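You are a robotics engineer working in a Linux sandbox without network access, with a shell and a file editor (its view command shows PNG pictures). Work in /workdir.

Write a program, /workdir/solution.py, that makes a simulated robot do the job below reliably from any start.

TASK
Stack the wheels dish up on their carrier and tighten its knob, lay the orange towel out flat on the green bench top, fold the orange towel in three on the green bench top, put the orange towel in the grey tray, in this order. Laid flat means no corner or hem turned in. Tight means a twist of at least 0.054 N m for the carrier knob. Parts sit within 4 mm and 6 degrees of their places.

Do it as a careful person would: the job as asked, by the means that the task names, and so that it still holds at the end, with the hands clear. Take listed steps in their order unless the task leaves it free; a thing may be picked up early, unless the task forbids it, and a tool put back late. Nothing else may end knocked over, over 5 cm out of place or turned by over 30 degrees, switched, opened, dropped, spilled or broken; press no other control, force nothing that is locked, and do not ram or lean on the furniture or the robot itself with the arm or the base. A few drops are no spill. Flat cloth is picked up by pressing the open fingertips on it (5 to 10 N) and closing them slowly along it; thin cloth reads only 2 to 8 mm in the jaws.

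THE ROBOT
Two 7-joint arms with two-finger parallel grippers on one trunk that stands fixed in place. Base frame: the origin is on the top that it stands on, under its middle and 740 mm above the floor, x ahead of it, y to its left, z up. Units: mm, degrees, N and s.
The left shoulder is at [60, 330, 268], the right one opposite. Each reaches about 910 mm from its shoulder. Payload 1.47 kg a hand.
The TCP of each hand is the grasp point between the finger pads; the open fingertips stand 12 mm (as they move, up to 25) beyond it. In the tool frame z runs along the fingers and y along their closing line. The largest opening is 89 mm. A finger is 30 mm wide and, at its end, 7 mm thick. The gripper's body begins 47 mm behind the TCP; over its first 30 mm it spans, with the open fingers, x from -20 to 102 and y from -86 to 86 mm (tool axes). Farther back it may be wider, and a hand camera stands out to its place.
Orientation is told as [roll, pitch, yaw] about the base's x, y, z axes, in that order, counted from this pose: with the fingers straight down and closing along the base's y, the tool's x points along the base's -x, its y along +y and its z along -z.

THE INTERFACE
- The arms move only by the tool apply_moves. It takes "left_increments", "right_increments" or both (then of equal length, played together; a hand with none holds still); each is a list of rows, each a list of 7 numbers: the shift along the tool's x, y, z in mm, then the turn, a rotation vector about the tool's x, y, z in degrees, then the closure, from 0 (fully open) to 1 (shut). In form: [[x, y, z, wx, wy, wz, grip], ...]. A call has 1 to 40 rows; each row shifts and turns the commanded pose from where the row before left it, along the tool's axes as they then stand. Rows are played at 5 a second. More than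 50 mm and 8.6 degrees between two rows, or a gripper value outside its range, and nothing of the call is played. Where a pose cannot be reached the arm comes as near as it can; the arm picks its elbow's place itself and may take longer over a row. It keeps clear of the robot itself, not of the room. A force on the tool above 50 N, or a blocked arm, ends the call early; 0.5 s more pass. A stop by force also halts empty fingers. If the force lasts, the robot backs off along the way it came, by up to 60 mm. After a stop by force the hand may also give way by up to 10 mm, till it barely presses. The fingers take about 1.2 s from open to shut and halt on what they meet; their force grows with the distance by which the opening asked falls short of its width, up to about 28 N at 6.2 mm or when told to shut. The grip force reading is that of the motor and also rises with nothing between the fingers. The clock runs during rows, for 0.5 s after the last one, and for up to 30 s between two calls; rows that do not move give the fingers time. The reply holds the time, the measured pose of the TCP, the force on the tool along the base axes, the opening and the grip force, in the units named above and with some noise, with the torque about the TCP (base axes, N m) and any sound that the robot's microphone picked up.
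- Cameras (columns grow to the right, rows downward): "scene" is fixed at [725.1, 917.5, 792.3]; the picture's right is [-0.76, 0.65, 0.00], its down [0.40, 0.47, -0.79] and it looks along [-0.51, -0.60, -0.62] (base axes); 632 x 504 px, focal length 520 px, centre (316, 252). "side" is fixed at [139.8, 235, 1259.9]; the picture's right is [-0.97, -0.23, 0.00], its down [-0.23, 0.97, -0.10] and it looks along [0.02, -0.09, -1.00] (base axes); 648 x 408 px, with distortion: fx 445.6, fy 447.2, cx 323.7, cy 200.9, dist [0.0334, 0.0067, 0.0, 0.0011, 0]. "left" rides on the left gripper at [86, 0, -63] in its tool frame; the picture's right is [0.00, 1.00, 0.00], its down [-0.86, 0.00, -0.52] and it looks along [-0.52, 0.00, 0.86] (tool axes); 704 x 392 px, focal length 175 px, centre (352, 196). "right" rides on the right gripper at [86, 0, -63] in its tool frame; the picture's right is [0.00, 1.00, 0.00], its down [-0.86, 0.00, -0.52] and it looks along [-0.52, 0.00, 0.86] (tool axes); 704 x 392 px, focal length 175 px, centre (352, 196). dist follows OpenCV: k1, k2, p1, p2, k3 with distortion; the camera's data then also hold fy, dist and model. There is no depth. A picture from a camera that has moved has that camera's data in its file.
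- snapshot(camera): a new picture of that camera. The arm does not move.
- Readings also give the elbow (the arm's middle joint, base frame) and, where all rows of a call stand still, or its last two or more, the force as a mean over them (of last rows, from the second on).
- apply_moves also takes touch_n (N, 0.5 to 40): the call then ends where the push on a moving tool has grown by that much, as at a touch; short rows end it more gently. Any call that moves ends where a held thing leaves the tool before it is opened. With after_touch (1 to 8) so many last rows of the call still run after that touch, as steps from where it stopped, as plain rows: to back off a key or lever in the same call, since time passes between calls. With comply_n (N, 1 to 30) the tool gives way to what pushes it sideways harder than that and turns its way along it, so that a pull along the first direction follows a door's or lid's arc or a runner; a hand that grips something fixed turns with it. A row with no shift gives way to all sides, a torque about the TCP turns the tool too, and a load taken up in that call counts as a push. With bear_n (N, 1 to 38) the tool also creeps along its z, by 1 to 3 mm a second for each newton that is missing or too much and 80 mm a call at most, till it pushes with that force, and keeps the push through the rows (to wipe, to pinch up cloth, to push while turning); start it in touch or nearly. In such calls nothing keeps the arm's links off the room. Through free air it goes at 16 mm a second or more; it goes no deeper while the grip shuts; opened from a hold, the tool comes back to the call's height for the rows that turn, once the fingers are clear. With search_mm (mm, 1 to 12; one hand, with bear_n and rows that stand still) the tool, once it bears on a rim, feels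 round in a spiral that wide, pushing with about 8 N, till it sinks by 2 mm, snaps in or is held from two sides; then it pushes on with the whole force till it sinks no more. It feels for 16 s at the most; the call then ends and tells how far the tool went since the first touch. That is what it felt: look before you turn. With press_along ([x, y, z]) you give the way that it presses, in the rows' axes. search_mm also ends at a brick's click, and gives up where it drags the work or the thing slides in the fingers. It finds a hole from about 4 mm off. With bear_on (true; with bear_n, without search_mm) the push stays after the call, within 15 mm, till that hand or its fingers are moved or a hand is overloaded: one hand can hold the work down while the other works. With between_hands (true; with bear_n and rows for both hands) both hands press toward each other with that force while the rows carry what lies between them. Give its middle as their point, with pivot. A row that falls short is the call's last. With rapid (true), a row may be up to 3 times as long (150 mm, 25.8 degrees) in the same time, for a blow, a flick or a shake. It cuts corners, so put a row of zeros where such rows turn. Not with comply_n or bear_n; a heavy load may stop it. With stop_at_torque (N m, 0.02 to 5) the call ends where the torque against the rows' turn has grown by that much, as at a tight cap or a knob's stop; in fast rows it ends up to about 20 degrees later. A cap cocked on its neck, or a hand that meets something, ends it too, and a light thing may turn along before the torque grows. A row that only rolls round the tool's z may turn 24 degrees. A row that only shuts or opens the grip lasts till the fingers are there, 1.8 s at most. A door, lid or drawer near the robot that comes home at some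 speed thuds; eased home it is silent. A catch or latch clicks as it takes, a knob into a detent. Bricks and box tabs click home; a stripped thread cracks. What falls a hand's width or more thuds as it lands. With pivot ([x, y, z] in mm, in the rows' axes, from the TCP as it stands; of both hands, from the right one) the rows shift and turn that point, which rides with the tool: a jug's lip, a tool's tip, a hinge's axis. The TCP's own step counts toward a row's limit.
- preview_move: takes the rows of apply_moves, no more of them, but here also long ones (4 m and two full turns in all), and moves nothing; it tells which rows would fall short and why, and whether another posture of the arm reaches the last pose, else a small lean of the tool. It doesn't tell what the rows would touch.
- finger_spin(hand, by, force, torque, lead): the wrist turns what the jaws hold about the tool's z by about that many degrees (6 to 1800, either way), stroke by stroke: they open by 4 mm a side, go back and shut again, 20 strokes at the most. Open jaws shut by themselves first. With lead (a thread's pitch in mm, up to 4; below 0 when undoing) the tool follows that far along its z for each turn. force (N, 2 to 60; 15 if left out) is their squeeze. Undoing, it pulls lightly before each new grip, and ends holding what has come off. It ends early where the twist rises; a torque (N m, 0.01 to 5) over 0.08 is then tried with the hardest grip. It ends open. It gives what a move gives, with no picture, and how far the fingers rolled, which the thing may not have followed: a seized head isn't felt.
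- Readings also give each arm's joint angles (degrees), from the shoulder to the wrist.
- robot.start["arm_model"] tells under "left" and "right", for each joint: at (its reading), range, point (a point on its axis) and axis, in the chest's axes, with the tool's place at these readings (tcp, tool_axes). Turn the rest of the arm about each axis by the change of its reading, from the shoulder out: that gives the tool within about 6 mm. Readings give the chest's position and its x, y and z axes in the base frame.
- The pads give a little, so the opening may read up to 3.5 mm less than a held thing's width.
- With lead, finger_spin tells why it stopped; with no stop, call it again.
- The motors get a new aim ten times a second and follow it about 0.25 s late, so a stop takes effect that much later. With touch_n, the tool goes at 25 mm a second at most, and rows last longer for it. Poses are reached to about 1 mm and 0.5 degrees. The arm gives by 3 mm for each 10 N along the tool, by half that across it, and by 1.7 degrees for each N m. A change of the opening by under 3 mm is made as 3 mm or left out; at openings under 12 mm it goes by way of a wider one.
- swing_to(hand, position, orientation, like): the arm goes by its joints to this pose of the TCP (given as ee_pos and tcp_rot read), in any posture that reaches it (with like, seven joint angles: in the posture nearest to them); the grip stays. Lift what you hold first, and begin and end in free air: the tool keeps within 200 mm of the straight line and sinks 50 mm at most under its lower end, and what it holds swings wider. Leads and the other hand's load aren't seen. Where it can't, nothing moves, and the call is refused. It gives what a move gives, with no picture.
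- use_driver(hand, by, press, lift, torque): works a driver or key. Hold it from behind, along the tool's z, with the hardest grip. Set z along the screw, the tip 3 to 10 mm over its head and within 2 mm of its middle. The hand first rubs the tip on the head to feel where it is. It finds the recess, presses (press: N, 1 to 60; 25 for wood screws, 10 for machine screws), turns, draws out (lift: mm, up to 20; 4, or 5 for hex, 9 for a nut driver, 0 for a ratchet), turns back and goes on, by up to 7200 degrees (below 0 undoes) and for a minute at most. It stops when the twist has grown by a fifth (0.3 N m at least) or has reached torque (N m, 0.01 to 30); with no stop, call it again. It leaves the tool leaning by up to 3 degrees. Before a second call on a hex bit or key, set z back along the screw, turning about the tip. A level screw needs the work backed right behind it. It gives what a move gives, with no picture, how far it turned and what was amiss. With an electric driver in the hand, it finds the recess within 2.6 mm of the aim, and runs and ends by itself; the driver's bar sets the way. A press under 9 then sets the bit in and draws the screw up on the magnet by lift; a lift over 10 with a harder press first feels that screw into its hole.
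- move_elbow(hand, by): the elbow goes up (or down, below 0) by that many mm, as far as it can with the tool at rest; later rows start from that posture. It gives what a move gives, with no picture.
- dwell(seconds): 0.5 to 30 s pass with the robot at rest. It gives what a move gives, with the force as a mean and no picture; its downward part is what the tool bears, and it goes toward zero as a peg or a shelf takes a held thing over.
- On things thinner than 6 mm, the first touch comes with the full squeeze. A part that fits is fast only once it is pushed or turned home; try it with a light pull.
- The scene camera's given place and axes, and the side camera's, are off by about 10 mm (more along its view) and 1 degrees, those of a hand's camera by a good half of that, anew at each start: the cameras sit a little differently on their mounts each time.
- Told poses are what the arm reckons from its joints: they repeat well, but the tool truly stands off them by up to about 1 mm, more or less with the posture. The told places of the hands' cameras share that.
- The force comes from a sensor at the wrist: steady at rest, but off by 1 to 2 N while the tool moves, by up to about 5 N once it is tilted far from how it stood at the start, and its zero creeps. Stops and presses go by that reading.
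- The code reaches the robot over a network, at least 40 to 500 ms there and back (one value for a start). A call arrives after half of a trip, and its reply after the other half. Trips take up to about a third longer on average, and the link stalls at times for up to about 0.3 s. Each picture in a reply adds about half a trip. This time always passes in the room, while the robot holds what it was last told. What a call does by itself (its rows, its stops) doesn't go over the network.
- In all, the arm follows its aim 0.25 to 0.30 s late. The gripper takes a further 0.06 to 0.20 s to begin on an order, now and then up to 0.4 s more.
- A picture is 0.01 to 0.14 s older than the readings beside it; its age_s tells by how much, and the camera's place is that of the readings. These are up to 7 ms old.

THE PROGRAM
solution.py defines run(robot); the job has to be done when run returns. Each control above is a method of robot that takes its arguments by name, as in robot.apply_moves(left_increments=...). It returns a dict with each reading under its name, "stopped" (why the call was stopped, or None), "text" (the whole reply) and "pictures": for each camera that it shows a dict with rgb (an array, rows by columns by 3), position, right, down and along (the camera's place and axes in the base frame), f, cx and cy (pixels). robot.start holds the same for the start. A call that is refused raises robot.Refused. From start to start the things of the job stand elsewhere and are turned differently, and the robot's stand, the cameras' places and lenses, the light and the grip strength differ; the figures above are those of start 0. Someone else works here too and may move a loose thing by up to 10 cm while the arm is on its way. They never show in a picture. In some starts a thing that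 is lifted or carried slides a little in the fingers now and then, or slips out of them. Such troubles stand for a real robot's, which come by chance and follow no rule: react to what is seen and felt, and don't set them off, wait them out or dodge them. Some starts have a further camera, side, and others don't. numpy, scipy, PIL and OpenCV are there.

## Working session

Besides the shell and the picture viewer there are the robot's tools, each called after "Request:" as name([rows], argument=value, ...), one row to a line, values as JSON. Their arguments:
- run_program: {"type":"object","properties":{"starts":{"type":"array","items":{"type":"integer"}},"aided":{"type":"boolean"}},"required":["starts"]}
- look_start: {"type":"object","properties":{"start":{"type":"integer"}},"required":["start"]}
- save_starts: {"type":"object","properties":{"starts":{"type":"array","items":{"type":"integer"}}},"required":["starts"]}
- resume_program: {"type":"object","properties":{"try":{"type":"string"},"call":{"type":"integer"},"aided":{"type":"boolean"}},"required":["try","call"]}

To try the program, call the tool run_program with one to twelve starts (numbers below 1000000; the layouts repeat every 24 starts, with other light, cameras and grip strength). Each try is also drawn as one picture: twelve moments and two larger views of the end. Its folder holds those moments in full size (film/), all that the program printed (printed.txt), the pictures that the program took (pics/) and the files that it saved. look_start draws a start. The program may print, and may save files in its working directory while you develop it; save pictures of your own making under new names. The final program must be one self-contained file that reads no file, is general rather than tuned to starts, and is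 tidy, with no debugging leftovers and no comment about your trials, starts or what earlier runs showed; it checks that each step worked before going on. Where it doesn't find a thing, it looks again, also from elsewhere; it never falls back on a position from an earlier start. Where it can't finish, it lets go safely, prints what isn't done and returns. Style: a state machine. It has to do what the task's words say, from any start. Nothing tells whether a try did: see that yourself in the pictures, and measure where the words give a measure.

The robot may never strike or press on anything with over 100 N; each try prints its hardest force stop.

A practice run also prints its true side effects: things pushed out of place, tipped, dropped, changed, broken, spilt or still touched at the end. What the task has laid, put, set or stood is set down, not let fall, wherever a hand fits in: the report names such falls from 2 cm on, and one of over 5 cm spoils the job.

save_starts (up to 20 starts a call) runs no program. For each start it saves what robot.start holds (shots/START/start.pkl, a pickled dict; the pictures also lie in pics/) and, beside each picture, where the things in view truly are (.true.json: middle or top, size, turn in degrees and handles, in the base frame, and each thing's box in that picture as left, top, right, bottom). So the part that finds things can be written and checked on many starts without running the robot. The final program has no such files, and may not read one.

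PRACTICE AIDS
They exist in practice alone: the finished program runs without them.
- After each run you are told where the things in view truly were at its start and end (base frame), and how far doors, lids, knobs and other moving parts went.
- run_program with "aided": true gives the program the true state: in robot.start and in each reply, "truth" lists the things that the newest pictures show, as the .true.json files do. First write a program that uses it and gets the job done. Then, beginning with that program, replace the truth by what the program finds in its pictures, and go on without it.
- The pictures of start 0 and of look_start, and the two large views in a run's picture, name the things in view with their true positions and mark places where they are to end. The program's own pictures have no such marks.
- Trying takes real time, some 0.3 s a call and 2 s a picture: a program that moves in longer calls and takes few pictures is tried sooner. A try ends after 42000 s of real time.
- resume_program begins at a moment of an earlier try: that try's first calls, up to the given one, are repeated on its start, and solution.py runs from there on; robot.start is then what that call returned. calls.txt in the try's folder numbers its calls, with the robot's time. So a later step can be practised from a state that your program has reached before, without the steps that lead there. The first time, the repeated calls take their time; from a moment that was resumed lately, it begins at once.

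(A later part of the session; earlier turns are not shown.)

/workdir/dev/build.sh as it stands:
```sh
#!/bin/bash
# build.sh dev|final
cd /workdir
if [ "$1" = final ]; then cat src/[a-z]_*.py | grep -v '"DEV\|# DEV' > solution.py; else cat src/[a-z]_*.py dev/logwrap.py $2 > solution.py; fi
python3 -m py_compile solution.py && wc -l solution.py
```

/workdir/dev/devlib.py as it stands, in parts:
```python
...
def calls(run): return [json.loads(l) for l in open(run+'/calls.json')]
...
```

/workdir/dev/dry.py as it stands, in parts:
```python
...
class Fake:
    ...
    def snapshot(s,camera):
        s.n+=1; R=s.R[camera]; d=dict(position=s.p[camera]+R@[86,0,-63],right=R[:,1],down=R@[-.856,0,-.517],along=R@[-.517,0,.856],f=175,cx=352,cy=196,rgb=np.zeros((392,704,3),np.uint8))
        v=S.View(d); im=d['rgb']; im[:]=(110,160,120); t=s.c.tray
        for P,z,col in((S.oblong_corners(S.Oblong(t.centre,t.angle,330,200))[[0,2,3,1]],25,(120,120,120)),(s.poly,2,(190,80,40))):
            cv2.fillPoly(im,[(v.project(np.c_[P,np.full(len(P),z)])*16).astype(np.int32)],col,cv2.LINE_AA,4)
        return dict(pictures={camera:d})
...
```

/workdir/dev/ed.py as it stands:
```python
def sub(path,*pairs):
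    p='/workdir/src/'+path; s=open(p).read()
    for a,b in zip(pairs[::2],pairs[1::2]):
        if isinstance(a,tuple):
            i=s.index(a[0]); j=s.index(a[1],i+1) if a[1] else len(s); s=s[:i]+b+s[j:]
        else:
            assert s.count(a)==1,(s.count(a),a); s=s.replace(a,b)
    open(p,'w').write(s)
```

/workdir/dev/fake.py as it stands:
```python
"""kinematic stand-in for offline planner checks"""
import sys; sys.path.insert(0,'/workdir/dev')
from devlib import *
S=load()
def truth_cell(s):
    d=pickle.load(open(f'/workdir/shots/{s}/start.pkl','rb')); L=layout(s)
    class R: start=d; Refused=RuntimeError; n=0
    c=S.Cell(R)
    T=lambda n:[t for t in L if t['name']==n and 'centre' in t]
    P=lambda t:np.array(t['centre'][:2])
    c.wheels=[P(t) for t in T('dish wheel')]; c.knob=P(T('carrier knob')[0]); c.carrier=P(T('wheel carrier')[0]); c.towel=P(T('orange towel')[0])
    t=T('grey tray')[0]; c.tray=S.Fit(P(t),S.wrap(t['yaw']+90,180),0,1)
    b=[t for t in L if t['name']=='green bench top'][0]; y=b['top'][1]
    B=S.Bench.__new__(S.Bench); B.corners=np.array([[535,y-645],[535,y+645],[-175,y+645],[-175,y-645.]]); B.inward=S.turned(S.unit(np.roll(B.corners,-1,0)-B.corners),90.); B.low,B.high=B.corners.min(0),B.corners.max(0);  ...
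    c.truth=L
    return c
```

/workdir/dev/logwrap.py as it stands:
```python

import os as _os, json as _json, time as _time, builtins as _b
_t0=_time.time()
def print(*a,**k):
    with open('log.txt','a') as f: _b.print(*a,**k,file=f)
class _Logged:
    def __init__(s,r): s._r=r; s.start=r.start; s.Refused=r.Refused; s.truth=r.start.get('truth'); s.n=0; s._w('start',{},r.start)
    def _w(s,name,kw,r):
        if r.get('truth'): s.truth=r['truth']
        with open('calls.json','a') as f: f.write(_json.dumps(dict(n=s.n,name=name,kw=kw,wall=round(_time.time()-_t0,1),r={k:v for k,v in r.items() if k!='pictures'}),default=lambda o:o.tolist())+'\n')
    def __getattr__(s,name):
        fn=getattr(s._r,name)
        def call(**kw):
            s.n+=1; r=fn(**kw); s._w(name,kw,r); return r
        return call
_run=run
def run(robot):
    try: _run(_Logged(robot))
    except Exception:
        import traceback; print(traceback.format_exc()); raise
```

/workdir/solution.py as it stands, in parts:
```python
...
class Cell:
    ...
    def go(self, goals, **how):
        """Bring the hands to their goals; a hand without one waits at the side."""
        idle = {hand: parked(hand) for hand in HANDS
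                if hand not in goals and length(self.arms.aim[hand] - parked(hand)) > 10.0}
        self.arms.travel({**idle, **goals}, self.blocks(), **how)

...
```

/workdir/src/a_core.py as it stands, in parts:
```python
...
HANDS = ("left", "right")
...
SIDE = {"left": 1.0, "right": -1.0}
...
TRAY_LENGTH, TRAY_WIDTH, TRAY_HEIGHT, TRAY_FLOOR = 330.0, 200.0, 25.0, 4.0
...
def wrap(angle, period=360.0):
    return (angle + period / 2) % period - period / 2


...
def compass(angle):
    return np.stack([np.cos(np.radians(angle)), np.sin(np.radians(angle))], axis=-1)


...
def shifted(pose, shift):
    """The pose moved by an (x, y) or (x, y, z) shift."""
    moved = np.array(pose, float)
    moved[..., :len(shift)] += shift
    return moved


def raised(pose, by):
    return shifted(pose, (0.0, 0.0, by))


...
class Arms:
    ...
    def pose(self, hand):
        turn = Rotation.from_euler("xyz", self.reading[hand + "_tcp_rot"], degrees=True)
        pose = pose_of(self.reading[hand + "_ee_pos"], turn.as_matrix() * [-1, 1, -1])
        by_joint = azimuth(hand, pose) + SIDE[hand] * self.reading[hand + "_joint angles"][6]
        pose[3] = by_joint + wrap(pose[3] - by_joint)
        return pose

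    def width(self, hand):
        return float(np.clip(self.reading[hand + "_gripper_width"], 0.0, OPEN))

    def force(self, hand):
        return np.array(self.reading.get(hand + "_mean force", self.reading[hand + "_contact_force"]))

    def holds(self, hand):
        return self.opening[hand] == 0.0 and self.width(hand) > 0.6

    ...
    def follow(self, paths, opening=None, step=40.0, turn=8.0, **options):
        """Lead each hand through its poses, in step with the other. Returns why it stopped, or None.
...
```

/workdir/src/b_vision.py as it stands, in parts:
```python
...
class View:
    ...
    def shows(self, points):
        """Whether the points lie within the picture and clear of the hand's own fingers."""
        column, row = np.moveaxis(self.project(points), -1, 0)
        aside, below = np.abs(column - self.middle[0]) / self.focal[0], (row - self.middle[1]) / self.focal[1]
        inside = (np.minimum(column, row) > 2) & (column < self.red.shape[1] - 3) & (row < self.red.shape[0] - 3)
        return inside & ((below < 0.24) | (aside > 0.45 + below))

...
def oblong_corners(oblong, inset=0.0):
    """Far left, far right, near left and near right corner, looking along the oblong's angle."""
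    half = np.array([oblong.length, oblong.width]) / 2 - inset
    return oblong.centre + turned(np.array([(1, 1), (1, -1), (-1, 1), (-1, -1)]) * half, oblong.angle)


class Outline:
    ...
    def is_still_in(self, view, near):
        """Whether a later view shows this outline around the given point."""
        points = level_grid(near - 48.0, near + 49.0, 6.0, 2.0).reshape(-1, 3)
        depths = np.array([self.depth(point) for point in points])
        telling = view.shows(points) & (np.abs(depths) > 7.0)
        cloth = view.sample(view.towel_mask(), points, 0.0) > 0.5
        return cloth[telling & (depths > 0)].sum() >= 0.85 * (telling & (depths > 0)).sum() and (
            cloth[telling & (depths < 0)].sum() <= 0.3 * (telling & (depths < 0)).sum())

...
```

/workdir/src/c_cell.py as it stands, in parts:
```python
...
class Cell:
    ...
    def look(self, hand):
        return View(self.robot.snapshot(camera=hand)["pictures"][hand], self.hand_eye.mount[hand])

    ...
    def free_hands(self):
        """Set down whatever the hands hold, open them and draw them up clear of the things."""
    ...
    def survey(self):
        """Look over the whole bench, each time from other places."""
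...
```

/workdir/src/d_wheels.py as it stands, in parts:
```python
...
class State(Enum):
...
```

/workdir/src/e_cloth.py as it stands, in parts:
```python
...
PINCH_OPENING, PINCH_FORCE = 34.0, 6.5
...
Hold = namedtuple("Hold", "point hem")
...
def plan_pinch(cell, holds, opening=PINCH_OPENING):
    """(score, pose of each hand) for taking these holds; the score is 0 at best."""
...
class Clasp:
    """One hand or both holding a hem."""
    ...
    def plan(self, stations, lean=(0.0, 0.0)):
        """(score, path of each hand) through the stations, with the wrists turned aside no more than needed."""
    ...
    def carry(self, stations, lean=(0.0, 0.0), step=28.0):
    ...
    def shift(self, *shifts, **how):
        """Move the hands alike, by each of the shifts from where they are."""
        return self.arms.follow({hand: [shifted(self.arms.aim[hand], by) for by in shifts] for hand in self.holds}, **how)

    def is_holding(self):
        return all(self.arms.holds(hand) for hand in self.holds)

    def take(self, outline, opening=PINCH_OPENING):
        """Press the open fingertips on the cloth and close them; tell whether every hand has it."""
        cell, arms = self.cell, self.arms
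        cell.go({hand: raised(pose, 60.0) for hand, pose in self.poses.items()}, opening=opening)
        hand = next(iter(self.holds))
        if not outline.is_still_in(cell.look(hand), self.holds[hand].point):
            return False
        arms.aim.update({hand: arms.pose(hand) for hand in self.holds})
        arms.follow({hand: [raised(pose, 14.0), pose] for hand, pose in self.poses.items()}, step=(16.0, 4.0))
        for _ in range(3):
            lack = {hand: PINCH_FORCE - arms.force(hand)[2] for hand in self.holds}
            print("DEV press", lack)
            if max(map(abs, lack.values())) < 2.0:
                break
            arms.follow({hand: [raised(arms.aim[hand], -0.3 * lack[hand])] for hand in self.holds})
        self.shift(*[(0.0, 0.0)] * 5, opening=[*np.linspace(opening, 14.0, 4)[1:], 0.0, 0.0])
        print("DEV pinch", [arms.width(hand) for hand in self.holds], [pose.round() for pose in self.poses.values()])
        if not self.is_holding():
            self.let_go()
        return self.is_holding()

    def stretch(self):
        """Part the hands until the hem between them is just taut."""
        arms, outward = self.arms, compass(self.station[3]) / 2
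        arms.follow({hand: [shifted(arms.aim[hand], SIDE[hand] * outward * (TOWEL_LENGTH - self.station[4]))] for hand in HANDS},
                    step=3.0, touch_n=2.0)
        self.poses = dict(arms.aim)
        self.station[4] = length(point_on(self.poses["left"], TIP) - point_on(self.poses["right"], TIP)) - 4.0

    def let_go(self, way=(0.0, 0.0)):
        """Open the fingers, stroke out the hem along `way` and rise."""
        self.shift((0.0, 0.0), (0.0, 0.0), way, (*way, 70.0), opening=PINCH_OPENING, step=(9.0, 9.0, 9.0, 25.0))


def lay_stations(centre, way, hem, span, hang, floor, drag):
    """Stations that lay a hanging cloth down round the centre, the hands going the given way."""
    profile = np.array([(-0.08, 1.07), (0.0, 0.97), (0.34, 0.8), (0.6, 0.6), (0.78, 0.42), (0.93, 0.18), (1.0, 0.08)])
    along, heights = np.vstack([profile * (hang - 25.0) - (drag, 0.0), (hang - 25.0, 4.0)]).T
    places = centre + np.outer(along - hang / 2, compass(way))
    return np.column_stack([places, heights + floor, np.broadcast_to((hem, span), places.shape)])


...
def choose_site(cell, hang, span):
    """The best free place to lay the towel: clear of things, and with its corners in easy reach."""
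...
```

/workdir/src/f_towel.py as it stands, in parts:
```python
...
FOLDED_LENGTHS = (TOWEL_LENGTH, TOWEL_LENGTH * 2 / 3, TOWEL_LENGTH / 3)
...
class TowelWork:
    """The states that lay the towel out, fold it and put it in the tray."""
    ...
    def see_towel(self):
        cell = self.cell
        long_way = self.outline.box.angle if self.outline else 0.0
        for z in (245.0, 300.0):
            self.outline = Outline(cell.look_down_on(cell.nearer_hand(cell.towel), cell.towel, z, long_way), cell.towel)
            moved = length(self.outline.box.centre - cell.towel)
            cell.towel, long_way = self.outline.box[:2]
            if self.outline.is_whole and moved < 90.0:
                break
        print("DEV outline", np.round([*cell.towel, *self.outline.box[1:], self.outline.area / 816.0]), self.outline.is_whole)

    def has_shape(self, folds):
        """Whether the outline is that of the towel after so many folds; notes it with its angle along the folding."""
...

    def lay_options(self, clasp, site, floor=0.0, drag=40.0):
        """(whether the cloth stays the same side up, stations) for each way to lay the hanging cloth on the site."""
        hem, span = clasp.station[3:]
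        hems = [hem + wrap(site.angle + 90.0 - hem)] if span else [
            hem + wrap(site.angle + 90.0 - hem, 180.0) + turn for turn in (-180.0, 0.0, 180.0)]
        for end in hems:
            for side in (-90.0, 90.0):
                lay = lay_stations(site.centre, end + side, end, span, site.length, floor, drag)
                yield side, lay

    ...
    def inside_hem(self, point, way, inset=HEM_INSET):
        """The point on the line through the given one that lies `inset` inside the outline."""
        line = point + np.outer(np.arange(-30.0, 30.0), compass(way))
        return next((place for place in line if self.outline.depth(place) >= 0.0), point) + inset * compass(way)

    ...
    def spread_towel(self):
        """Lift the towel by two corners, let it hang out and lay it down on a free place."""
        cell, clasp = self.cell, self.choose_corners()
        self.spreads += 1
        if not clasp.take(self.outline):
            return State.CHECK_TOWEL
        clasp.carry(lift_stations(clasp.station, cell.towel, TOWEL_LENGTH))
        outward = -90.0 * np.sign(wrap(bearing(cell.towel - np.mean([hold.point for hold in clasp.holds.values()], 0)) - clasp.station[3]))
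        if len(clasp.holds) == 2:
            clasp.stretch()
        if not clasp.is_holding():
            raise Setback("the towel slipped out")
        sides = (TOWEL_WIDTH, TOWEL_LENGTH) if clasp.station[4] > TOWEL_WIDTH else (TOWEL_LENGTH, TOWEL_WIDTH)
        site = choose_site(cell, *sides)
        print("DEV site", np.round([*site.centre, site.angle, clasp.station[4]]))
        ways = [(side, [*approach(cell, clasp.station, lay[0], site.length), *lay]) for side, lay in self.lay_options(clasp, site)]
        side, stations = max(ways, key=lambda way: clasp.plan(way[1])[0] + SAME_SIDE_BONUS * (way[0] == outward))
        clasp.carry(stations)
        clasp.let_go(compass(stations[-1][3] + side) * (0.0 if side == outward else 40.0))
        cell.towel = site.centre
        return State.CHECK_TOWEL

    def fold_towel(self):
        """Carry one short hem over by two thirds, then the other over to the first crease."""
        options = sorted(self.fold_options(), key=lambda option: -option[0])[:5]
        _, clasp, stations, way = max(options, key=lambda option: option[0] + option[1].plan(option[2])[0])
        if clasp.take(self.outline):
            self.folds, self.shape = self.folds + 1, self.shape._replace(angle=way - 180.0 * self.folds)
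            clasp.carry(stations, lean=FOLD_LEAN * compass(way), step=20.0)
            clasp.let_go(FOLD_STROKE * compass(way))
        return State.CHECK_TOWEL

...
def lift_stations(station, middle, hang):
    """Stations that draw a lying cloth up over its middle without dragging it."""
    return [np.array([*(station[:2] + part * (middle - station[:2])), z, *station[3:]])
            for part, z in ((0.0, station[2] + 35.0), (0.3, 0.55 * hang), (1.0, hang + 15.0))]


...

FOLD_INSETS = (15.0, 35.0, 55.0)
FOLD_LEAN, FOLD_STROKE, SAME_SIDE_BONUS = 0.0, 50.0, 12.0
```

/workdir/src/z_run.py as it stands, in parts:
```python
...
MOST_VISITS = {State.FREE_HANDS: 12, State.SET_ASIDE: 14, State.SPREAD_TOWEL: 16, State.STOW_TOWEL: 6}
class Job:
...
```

```bash
cd /workdir; cat > dev/pinch.py <<'E'
"""width/finger force of each hand over each holding period"""
import sys; sys.path.insert(0,'/workdir/dev')
from devlib import *
for s in sys.argv[2:]:
    run=f'/workdir/runs/{sys.argv[1]}_start{s}'; o=''
    for c in calls(run):
        r=c['r']; kw=c['kw']; hs=[h for h in ('left','right') if h+'_increments' in kw]
        if not hs: continue
        if kw[hs[0]+'_increments'][-1][6]==1.0 and r[hs[0]+'_gripper_width']<22:
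            o+=(f'{s}#{c["n"]}' if not o else '')+' |'+','.join(f"{r[h+'_gripper_width']:.1f}/{r[h+'_finger_force']:.0f}" for h in hs)+('!'+r['stopped'].split('): ')[-1][4:9] if r['stopped'] else '')
        elif o: print(o[:170]); o=''
E
python3 dev/pinch.py 006 24 31 32 40 41 56
```

```text
24#35 |2.7/9,8.0/13 |2.7/8,5.3/6 |2.7/8,4.8/5!force |2.7/9,4.4/28
24#49 |2.4/9,2.7/4 |2.4/8,2.7/4 |2.4/9,2.7/4!force |2.4/8,2.7/4 |2.4/9,2.7/3 |2.4/9,2.7/4 |2.4/8,2.7/4
24#70 |2.7/9,2.7/3 |2.7/8,2.7/3 |2.7/8,2.7/4 |2.7/9,2.7/4!force |2.7/8,2.7/3
24#87 |3.2/7,2.4/4 |2.7/5,0.9/0!held  |2.7/5,0.9/0
31#31 |2.6/9,4.0/7 |2.6/9,3.3/6 |2.6/8,3.6/6!force |2.6/9,4.0/8 |2.6/9,4.0/8
31#49 |2.6/9,3.6/8 |2.6/10,2.6/6 |2.6/10,2.6/6 |2.6/9,2.6/6!force |2.6/10,2.6/7
31#66 |3.3/9,1.3/1 |2.6/8,0.7/0 |2.6/9,0.7/0 |2.6/8,0.7/0 |2.6/8,0.7/0 |2.6/8,0.7/0 |2.6/8,0.7/0 |2.6/8,0.7/0 |2.6/8,0.7/0 |2.6/8,0.7/0 |2.6/8,0.7/0 |2.6/8,0.7/0
31#101 |0.0/21,0.0/21
32#30 |3.5/8,2.7/10 |3.5/8,2.7/9 |3.5/8,2.7/9!force |3.5/7,2.7/10 |3.5/7,2.7/10 |3.5/8,2.7/10 |3.1/8,2.7/10
32#50 |2.7/8,4.3/8 |2.7/8,3.5/6 |2.7/8,3.5/5!force |2.7/8,3.1/5
32#63 |2.7/8,3.5/9 |2.7/7,3.5/9 |2.7/7,3.5/9!force |2.7/7,3.5/9
32#77 |2.7/6,2.7/10 |2.0/4,2.7/10 |2.0/4,2.7/10!force |2.0/4,2.7/10
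40#29 |3.6/4,2.4/8 |2.0/28,2.4/7 |2.0/28,2.4/7!force |2.0/28,2.4/7 |2.0/28,2.4/7
40#44 |3.2/4,2.4/27 |3.2/4,2.4/28 |2.4/5,2.4/28!force |2.0/28,2.4/28 |2.0/27,2.4/28
40#60 |2.7/12,2.7/28 |2.7/12,2.4/28 |2.7/12,2.4/28!force |2.7/12,2.4/28 |2.7/12,2.4/27 |2.7/12,2.4/28 |2.7/12,2.4/28
40#81 |3.6/9,10.9/25 |3.2/8,10.9/25 |2.7/8,0.0/15!held  |2.7/8 |2.7/7!force
41#29 |2.3/3,2.7/4 |1.5/21,2.7/5 |1.5/21,2.7/5!force |1.5/20,2.7/4 |1.5/21,2.7/4 |1.5/21,2.7/4 |1.5/21,2.7/4
41#50 |4.2/21,8.4/20 |1.9/21,3.0/21 |1.9/21,3.0/20!force |1.9/21,3.0/21 |1.9/20,3.0/21 |1.9/21,3.0/21
41#68 |0.0/17,4.6/7
41#79 |3.0/4,4.2/6 |2.7/3,2.7/4 |2.7/3,2.7/3!force |2.7/3,2.7/3
56#31 |3.6/11,2.9/5 |3.2/10,2.9/4 |3.2/10,2.9/5!force |3.2/10,2.9/5 |3.2/11,2.9/5 |3.2/11,2.9/5 |3.2/10,2.9/4
56#51 |3.6/7,2.3/27 |3.2/6,2.3/27 |3.2/7,2.3/27!force |3.2/7,2.3/27
56#65 |2.3/27,3.2/4 |2.3/27,2.9/3 |2.3/28,2.9/3!force |2.3/27,2.9/3
56#80 |2.9/11,4.0/4 |2.3/10,2.3/27 |2.9/10,2.3/27!force |2.3/10,2.3/27
```

```bash
cd /workdir; python3 - <<'E'
import sys; sys.path.insert(0,'dev')
from ed import sub
sub('a_core.py','self.width(hand) > 0.6','self.width(hand) > 1.15')
sub('e_cloth.py',
('    def take(self','    def stretch'),
'''    def press(self, outline, opening, force):
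        """Set the fingertips on the cloth; tell whether it still lay there."""
        cell, arms = self.cell, self.arms
        cell.go({hand: raised(pose, 60.0) for hand, pose in self.poses.items()}, opening=opening)
        hand = next(iter(self.holds))
        if not outline.is_still_in(cell.look(hand), self.holds[hand].point):
            return False
        arms.aim.update({hand: arms.pose(hand) for hand in self.holds})
        arms.follow({hand: [raised(pose, 14.0), pose] for hand, pose in self.poses.items()}, step=(16.0, 4.0))
        for _ in range(3):
            lack = {hand: force - arms.force(hand)[2] for hand in self.holds}
            if max(map(abs, lack.values())) < 2.0:
                break
            arms.follow({hand: [raised(arms.aim[hand], -0.3 * lack[hand])] for hand in self.holds})
        print("DEV pinch", [pose.round() for pose in self.poses.values()])
        return True

    def take(self, outline, opening=PINCH_OPENING):
        """Press the open fingertips on the cloth and close them; tell whether every hand has it."""
        if not self.press(outline, opening, PINCH_FORCE):
            return False
        self.shift(*[(0.0, 0.0)] * 5, opening=[*np.linspace(opening, 14.0, 4)[1:], 0.0, 0.0])
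        print("DEV widths", [self.arms.width(hand) for hand in self.holds])
        if not self.is_holding():
            self.let_go()
        return self.is_holding()

''',
('    profile = np.array([(-0.08','    places = centre + np.outer'),
'''    profile = np.array([(0.0, 1.08, 1.0), (0.0, 1.01, 0.9), (0.21, 0.9, 0.4), (0.36, 0.8, 0.4), (0.6, 0.6, 0.4),
                        (0.78, 0.42, 0.4), (0.93, 0.18, 0.4), (1.0, 0.06, 0.4), (1.0, 0.012, 0.0)])
    along, heights = profile[:, 0] * (hang - 27.0) - profile[:, 2] * drag, profile[:, 1] * (hang - 27.0)
''')
sub('f_towel.py',
'floor=0.0, drag=40.0','floor=0.0, drag=60.0',
'self.outline.area / 816.0','self.outline.area / 910.0',
'''z, *station[3:]])
            for part, z in ((0.0, station[2] + 35.0), (0.3, 0.55 * hang), (1.0, hang + 15.0))]''',
'''z, station[3], 0.94 * station[4]])
            for part, z in ((0.0, station[2] + 35.0), (0.3, 0.55 * hang), (1.0, hang + 10.0))]''',
'(0.0 if side == outward else 40.0))','(0.0 if side == outward else 50.0))\n        self.laid_toward = stations[-1][3] + side',
'''        clasp.carry(stations)
        clasp.let_go(compass''','''        print("DEV side", "same" if side == outward else "flip", round(stations[-1][3] + side))
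        clasp.carry(stations, lean=(side != outward) * LAY_LEAN * compass(stations[-1][3] + side))
        clasp.let_go(compass''',
'''    def fold_towel(self):''','''    def smooth_towel(self, way, inset=30.0, by=45.0):
        """Draw the towel along the bench by one hem, under the fingertips, so that the rest pulls straight."""
        box = self.outline.box
        way = way + wrap(box.angle - way, 180.0)
        start, hem = box.centre + compass(way) * (box.length / 2 - 10.0), 90.0 + wrap(way, 180.0)
        holds = {hand: Hold(self.inside_hem(start + SIDE[hand] * compass(hem) * (box.width / 2 - 30.0), way + 180.0, inset), hem)
                 for hand in HANDS}
        clasp = Clasp(self.cell, holds, plan_pinch(self.cell, holds)[1])
        if clasp.press(self.outline, 16.0, 4.5):
            self.arms.follow({hand: [shifted(self.arms.aim[hand], by * compass(way) + 4.0 * SIDE[hand] * compass(hem))]
                              for hand in HANDS}, step=6.0)
            clasp.shift((0.0, 0.0), (0.0, 0.0, 70.0), step=20.0)
        return State.CHECK_TOWEL

    def fold_towel(self):''',
'FOLD_INSETS = (15.0, 35.0, 55.0)','FOLD_INSETS, LAY_LEAN = (15.0, 35.0, 55.0), 0.0')
E
cat dev/dry.py; python3 - <<'E'
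import sys; sys.path.insert(0,'/workdir/dev')
from devlib import *
print(open('/workdir/runs/006_start33/log.txt').read()[:1500])
E
```

```text
"""kinematic dry run of the towel states (no physics): catches coding errors and reach trouble"""
import sys,time; sys.path.insert(0,'/workdir/dev')
from fake import *
from scipy.spatial.transform import Rotation as Rot
class Fake:
    Refused=RuntimeError
    def __init__(s,c,start):
        s.c=c; s.start=start; s.n=0; s.t=0; s.L=c.arms.linkage; s.q={h:np.array(start[h+'_joint angles'],float) for h in S.HANDS}
        s.p={h:c.arms.aim[h][:3].copy() for h in S.HANDS}; s.R={h:S.axes_of(c.arms.aim[h]) for h in S.HANDS}; s.w={h:88.9 for h in S.HANDS}; s.warn=set()
        s.rng={h:np.array(start['arm_model'][h]['range']) for h in S.HANDS}
    def ik(s,h,null=0):
        for k in range(4):
            P,A,t,R=s.L[h].frames(s.q[h]); e=np.r_[s.p[h]-t,Rot.from_matrix(s.R[h]@R.T).as_rotvec()]; J=np.vstack([np.cross(A,t-P).T,A.T]); Ji=np.linalg.pinv(J)
            g=np.r_[np.cross(A[:3],P[3]-P[:3])[:,2],0,0,0,0]; d=(np.eye(7)-Ji@J)@g
            s.q[h]+=np.degrees(Ji@e).clip(-30,30)+null*np.clip(d/20,-2,2)
        if np.linalg.norm(e[:3])>5: s.warn.add(f'{h} unreachable {s.state}')
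        for j in np.flatnonzero((s.q[h]<s.rng[h][:,0])|(s.q[h]>s.rng[h][:,1])): s.warn.add(f'{h} joint{j+1} {s.state}')
    def reply(s,stop=None):
        s.n+=1; r=dict(stopped=stop,clock=round(s.t))
        for h in S.HANDS:
            r.update({h+'_ee_pos':list(s.p[h]),h+'_tcp_rot':Rot.from_matrix(s.R[h]*[-1,1,-1]).as_euler('xyz',degrees=True),h+'_gripper_width':max(s.w[h],2.),h+'_contact_force':[0,0,6. if s.p[h][2]<45 else 0],h+'_joint angles':list(s.q[h])})
        return r
    def move_elbow(s,hand,by):
        for k in range(15): s.ik(hand,1)
        s.el=getattr(s,'el',0)+1; return s.reply()
    def apply_moves(s,**k):
        rows={h:k[h+'_increments'] for h in S.HANDS if h+'_increments' in k}; n=len(next(iter(rows.values()))); s.t+=.8; f=3 if k.get('rapid') else 1
        for i in range(n):
            s.t+=.2
            for h,r in rows.items():
                r=np.array(r[i]); assert np.linalg.norm(r[:3])<=50*f and np.linalg.norm(r[3:6])<=8.6*f,r
                s.p[h]+=s.R[h]@r[:3]; s.R[h]=s.R[h]@Rot.from_rotvec(r[3:6],degrees=True).as_matrix(); s.w[h]=88.9*(1-r[6]); s.ik(h)
            if k.get('touch_n')==2 and np.linalg.norm(s.p['left']-s.p['right'])>230: return s.reply('force')
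        return s.reply()
    def snapshot(s,camera):
        s.n+=1; R=s.R[camera]; d=dict(position=s.p[camera]+R@[86,0,-63],right=R[:,1],down=R@[-.856,0,-.517],along=R@[-.517,0,.856],f=175,cx=352,cy=196,rgb=np.zeros((392,704,3),np.uint8))
        v=S.View(d); im=d['rgb']; im[:]=(110,160,120); t=s.c.tray
        for P,z,col in((S.oblong_corners(S.Oblong(t.centre,t.angle,330,200))[[0,2,3,1]],25,(120,120,120)),(s.poly,2,(190,80,40))):
            cv2.fillPoly(im,[(v.project(np.c_[P,np.full(len(P),z)])*16).astype(np.int32)],col,cv2.LINE_AA,4)
        return dict(pictures={camera:d})
V=json.load(open('/workdir/tmp/towelviews.json'))
for st in map(int,sys.argv[2:]):
    c=truth_cell(st); c.wheels=[]; c.knob=None; c.stacked=4; F=Fake(c,c.robot.start); c.robot=c.arms.robot=F; T=S.TowelWork(c); log=[]
    S.print=(lambda *a:print(*a)) if sys.argv[1]=='v' else (lambda *a:log.append(a[1]) if a[0]=='DEV carry' else None)
    F.poly=S.Outline(S.View(pic(V[str(st)])),c.towel).points if str(st) in V else np.array([t for t in c.truth if 'towel' in t['name']][0]['corners'])[:,:2]
    state=S.State.CHECK_TOWEL; R=lambda o:S.oblong_corners(o,1.5)[[0,2,3,1]]; t0=time.time()
    for k in range(14):
        F.state=state.name
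        try: new=getattr(T,state.name.lower())()
        except S.Setback as e: print(st,state.name,e); break
        if state.name=='SPREAD_TOWEL': F.poly=R(S.choose_site(c,320.,255.))
        if state.name=='FOLD_TOWEL': b=T.shape; F.poly=R(b._replace(centre=b.centre+S.compass(b.angle)*53*(1 if T.folds==1 else -1),length=S.FOLDED_LENGTHS[T.folds]))
        if state.name=='STOW_TOWEL': F.poly=R(S.Oblong(c.tray.centre,c.tray.angle,255,107))
        state=new
        if state.name=='DONE': break
    print(st,state.name,k,'calls',F.n,'elbows',getattr(F,'el',0),'t %.0f cpu %.0f'%(F.t,time.time()-t0),[float(x) for x in log],F.warn or '',flush=True)
DEV SURVEY 0 0.0 0 None
DEV CHECK_TOWEL 26 45.9 0 [343.35702751 340.43103136]
DEV outline [ 310. -171.  -13.  249.  201.   42.] True
DEV shape 0 72 0.688
DEV SPREAD_TOWEL 28 51.9 0 [343.35702751 340.43103136]
DEV corners 2.17 0 [array([ 428., -138.]), array([ 371., -271.])]
DEV CHECK_TOWEL 30 57.3 0 [343.35702751 340.43103136]
DEV outline [ 312. -172.  -13.  248.  200.   42.] True
DEV shape 0 71 0.688
DEV SPREAD_TOWEL 32 62.3 0 [343.35702751 340.43103136]
DEV corners 2.17 0 [array([ 429., -139.]), array([ 371., -271.])]
DEV CHECK_TOWEL 40 77.5 0 [343.35702751 340.43103136]
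DEV outline [ 312. -172.  -13.  248.  201.   42.] True
DEV shape 0 71 0.689
DEV SPREAD_TOWEL 42 82.6 0 [343.35702751 340.43103136]
DEV corners 2.18 0 [array([ 429., -138.]), array([ 371., -271.])]
DEV CHECK_TOWEL 44 88.0 0 [343.35702751 340.43103136]
DEV outline [ 312. -172.  -13.  248.  200.   42.] True
DEV shape 0 71 0.689
DEV SPREAD_TOWEL 46 93.1 0 [343.35702751 340.43103136]
DEV corners 2.17 0 [array([ 429., -140.]), array([ 370., -271.])]
DEV press {'left': np.float64(3.0), 'right': np.float64(1.0)}
DEV press {'left': np.float64(1.2999999999999998), 'right': np.float64(0.5999999999999996)}
DEV pinch [5.5, 2.9] [array([ 429., -140.,   24.,   42.,    0.,    0.]), array([ 370., -271.,   24., -133.,   -0.,   -0.])]
DEV carry -1.3 [ 312. -172.  335.   66.  144.]
DEV site [ 320. -135.   45.  199.]
DEV carry -8.0 [415. -40.   4. 135. 199.]
DEV CHECK_TOWEL 59 142.0 0 [343.35702751 340.43103136]
DEV outline [ 2
```

```bash
cd /workdir; python3 - <<'E'
import sys; sys.path.insert(0,'dev')
from ed import sub
sub('b_vision.py','''        telling = view.shows(points) & (np.abs(depths) > 7.0)
''','''        parallax = 8.0 if self.area > 0.85 * self.box.length * self.box.width else 18.0
        telling = view.shows(points) & (np.abs(depths) > parallax)
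''','>= 0.85 * (telling','>= 0.75 * (telling')
E
cat > dev/x7.py <<'E'

import re as _re
_m=_re.search(r'start(\d+)',_os.getcwd()); _start=int(_m.group(1)) if _m else int(_os.environ['ST'])
_PLAN={32:'FDFD1',56:'LDLE2',80:'SDSIE3',40:'FDFE2',64:'SIDS1',88:'LDFD3',24:'SDEFD1',48:'FFDE2',41:'FDSD3',33:'LDSD1',12:'W',18:'W'}[_start]
def _snap(self): self.cell.robot.snapshot(camera='scene')
def _iron(T):
    box=T.outline.box; way=T.laid_toward; way+=wrap(box.angle-way,180.0); start,hem=box.centre+compass(way)*(box.length/2-10),90+wrap(way,180.0)
    holds={h:Hold(T.inside_hem(start+SIDE[h]*compass(hem)*(box.width/2-17),way+180,60.0),hem) for h in HANDS}
    c=Clasp(T.cell,holds,plan_pinch(T.cell,holds)[1])
    if c.press(T.outline,16.0,4.5):
        c.shift((0,0,3.0),(*(85*compass(way)),3.0),(*(85*compass(way)),70.0),step=(3.,8.,25.))
def _stow(T,kind):
    cell,shape=T.cell,T.shape; tray=cell.tray; opts=[]
    opening={'1':70.0,'2':56.0,'3':56.0}[kind]
    if kind=='2': hold=Hold(T.inside_hem(shape.centre-compass(shape.angle)*shape.length/2,shape.angle,24.0),shape.angle+90)
    else: hold=Hold(shape.centre,shape.angle+(90 if kind=='1' else 0))
    for hand in HANDS:
        score,poses=plan_pinch(cell,{hand:hold},opening); c=Clasp(cell,{hand:hold},poses); s=c.station
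        for turn in (-180,0,180):
            end=s[3]+wrap(tray.angle-shape.angle-90,180.0)+turn
            if kind=='2': lay=list(lay_stations(tray.centre,end+90,end,0.0,shape.length,TRAY_FLOOR+3,25.0))
            else: lay=[np.array([*tray.centre,z,end,0]) for z in (60,TRAY_FLOOR+4)]
            up=[np.array([*s[:2],50,*s[3:]]),np.array([*shape.centre,170,*s[3:]])]; over=[np.array([*lay[0][:2],170,end,0])]
            opts.append((score+c.plan(up+over+lay)[0]-0.02*abs(end-s[3]),c,up,over,lay))
    _,c,up,over,lay=max(opts,key=lambda o:o[0])
    if not c.take(T.outline,opening): return
    c.carry(up,step=16.0); _snap(c); c.carry(over); _snap(c); c.carry(lay,step=14.0); _snap(c)
    c.shift(*[(0.,0.)]*5,(0,0,70.),opening=[*np.linspace(14,opening,5),opening],step=20.); cell.towel=tray.centre
def _script(self):
    global SAME_SIDE_BONUS,LAY_LEAN
    T,cell=self.towel,self.cell
    def do(name,fn,*a):
        print("DEV",name,self.robot.n,cell.arms.reading["clock"])
        try: fn(*a)
        except (Setback,self.robot.Refused) as e: print(name,e); cell.free_hands()
        T.see_towel()
    cell.survey(); T.see_towel(); n=0
    for op in _PLAN:
        while T.outline.area<0.86*91000 and n<3:
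            n+=1; SAME_SIDE_BONUS=12.0; do("SPREAD_AUTO",T.spread_towel)
        if T.outline.area<0.8*91000: break
        if op in 'FLS': SAME_SIDE_BONUS=60.0 if op=='S' else -60.0; LAY_LEAN=35.0*(op=='L'); do("SPREAD_"+op*2,T.spread_towel)
        if op=='D': do("DRAG_BACK",T.smooth_towel,T.laid_toward+180)
        if op=='E': do("DRAG_ON",T.smooth_towel,T.laid_toward)
        if op=='I': do("IRON",_iron,T)
        if op in '123':
            for k in range(2): T.has_shape(k); T.folds=k; do("FOLD",T.fold_towel)
            T.has_shape(2); do("STOW_"+'XY',_stow,T,op)
    cell.go({})
if _PLAN=='W': MOST_VISITS.update({State.SPREAD_TOWEL:2,State.FREE_HANDS:3,State.SET_ASIDE:4,State.PICK_PART:14,State.TIGHTEN_KNOB:3})
else: Job.run=_script
E
sed -i 's/choose_site(c,320.,255.)/choose_site(c,357.,255.)/; s/\*53\*/*59.5*/; s/255,107)/255,119)/' dev/dry.py
python3 - <<'E'
s=open('/workdir/dev/dry.py').read()
i=s.index("V=json.load"); open('/workdir/dev/fakebot.py','w').write(s[:i]); open('/workdir/dev/dry.py','w').write("import sys; sys.path.insert(0,'/workdir/dev')\nfrom fakebot import *\n"+s[i:])
E
cat > dev/dryx.py <<'E'
"""dry run of an experiment script: dryx.py dev/x7.py starts"""
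import sys; sys.path.insert(0,'/workdir/dev')
from fakebot import *
import os
for st in sys.argv[2:]:
    os.environ['ST']=st; S._os=os; exec(open(sys.argv[1]).read(),S.__dict__)
    c=truth_cell(int(st)%24); F=Fake(c,c.robot.start); c.robot=c.arms.robot=F; F.state=''; T=S.TowelWork(c); log=[]; c.survey=lambda:None
    R=lambda o:S.oblong_corners(o,1.5)[[0,2,3,1]]; F.poly=R(S.choose_site(c,357.,255.)); T.laid_toward=0
    def P(*a):
        if a[0]=='DEV carry': log.append(str(a[1]))
        elif a[0]=='DEV' or not a[0].startswith('DEV'): log.append(str(a[1]))
    S.print=P; f0=T.fold_towel
    def fold():
        f0(); b=T.shape; F.poly=R(b._replace(centre=b.centre+S.compass(b.angle)*59.5*(1 if T.folds==1 else -1),length=S.FOLDED_LENGTHS[T.folds]))
    T.fold_towel=fold
    class J: towel=T; cell=c; robot=F
    try: S._script(J)
    except S.Setback as e: log.append(str(e))
    print(st,'t',round(F.t),' '.join(log),F.warn or '')
E
(python3 dev/dryx.py dev/x7.py 32 56 80 24 & python3 dev/dryx.py dev/x7.py 40 64 41 33; wait)
```

```text
Traceback (most recent call last):
  File "/workdir/dev/dryx.py", line 17, in <module>
    try: S._script(J)
         ~~~~~~~~~^^^
  File "<string>", line 48, in _script
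  File "<string>", line 34, in do
  File "<string>", line 27, in _stow
  File "<string>", line 5, in _snap
  File "/workdir/dev/fakebot.py", line 36, in snapshot
    s.n+=1; R=s.R[camera]; d=dict(position=s.p[camera]+R@[86,0,-63],right=R[:,1],down=R@[-.856,0,-.517],along=R@[-.517,0,.856],f=175,cx=352,cy=196,rgb=np.zeros((392,704,3),np.uint8))
              ~~~^^^^^^^^
KeyError: 'scene'
Traceback (most recent call last):
  File "/workdir/dev/dryx.py", line 17, in <module>
    try: S._script(J)
         ~~~~~~~~~^^^
  File "<string>", line 48, in _script
  File "<string>", line 34, in do
  File "<string>", line 27, in _stow
  File "<string>", line 5, in _snap
  File "/workdir/dev/fakebot.py", line 36, in snapshot
    s.n+=1; R=s.R[camera]; d=dict(position=s.p[camera]+R@[86,0,-63],right=R[:,1],down=R@[-.856,0,-.517],along=R@[-.517,0,.856],f=175,cx=352,cy=196,rgb=np.zeros((392,704,3),np.uint8))
              ~~~^^^^^^^^
KeyError: 'scene'
```

```bash
cd /workdir; sed -i "s/^    def snapshot(s,camera):/    def snapshot(s,camera):\n        if camera=='scene': return/" dev/fakebot.py; (python3 dev/dryx.py dev/x7.py 32 56 80 24 & python3 dev/dryx.py dev/x7.py 40 64 41 33; wait)
```

```text
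32 t 158 SPREAD_FF 0.0 -0.4 DRAG_BACK SPREAD_FF 0.0 -0.4 DRAG_BACK FOLD 0.0 FOLD -0.7 STOW_XY 0.0 -0.2 0.0 
56 t 164 SPREAD_LL 0.0 -2.3 DRAG_BACK SPREAD_LL 0.0 -2.3 DRAG_ON FOLD 0.0 FOLD -0.7 STOW_XY 0.0 0.0 0.0 {'left joint7 ', 'right joint7 ', 'right joint4 '}
80 t 169 SPREAD_SS 0.0 -0.8 DRAG_BACK SPREAD_SS 0.0 -0.8 IRON DRAG_ON FOLD 0.0 FOLD -0.7 STOW_XY 0.0 -0.2 0.0 {'right joint4 '}
24 t 177 SPREAD_SS 0.0 -1.0 DRAG_BACK DRAG_ON SPREAD_FF 0.0 -0.5 DRAG_BACK FOLD -0.2 FOLD -0.3 STOW_XY 0.0 -0.1 0.0 
40 t 166 SPREAD_FF 0.0 -0.5 DRAG_BACK SPREAD_FF 0.0 -0.5 DRAG_ON FOLD -0.2 FOLD -1.0 STOW_XY 0.0 -0.1 0.0 
64 t 156 SPREAD_SS 0.0 -0.9 IRON DRAG_BACK SPREAD_SS 0.0 -0.9 FOLD -0.2 FOLD -1.0 STOW_XY 0.0 0.0 0.0 
41 t 165 SPREAD_FF 0.0 -0.3 DRAG_BACK SPREAD_SS 0.0 -0.6 DRAG_BACK FOLD -0.3 FOLD -0.1 STOW_XY 0.0 0.0 0.0 
33 t 162 SPREAD_LL 0.0 -3.4 DRAG_BACK SPREAD_SS 0.0 -0.6 DRAG_BACK FOLD 0.0 FOLD -1.4 STOW_XY 0.0 -1.2 -2.9 the towel is not where it was {'left joint3 ', 'left joint1 ', 'right joint4 '}
```

```bash
cd /workdir; dev/build.sh dev dev/x7.py
```

```text
1854 solution.py
```

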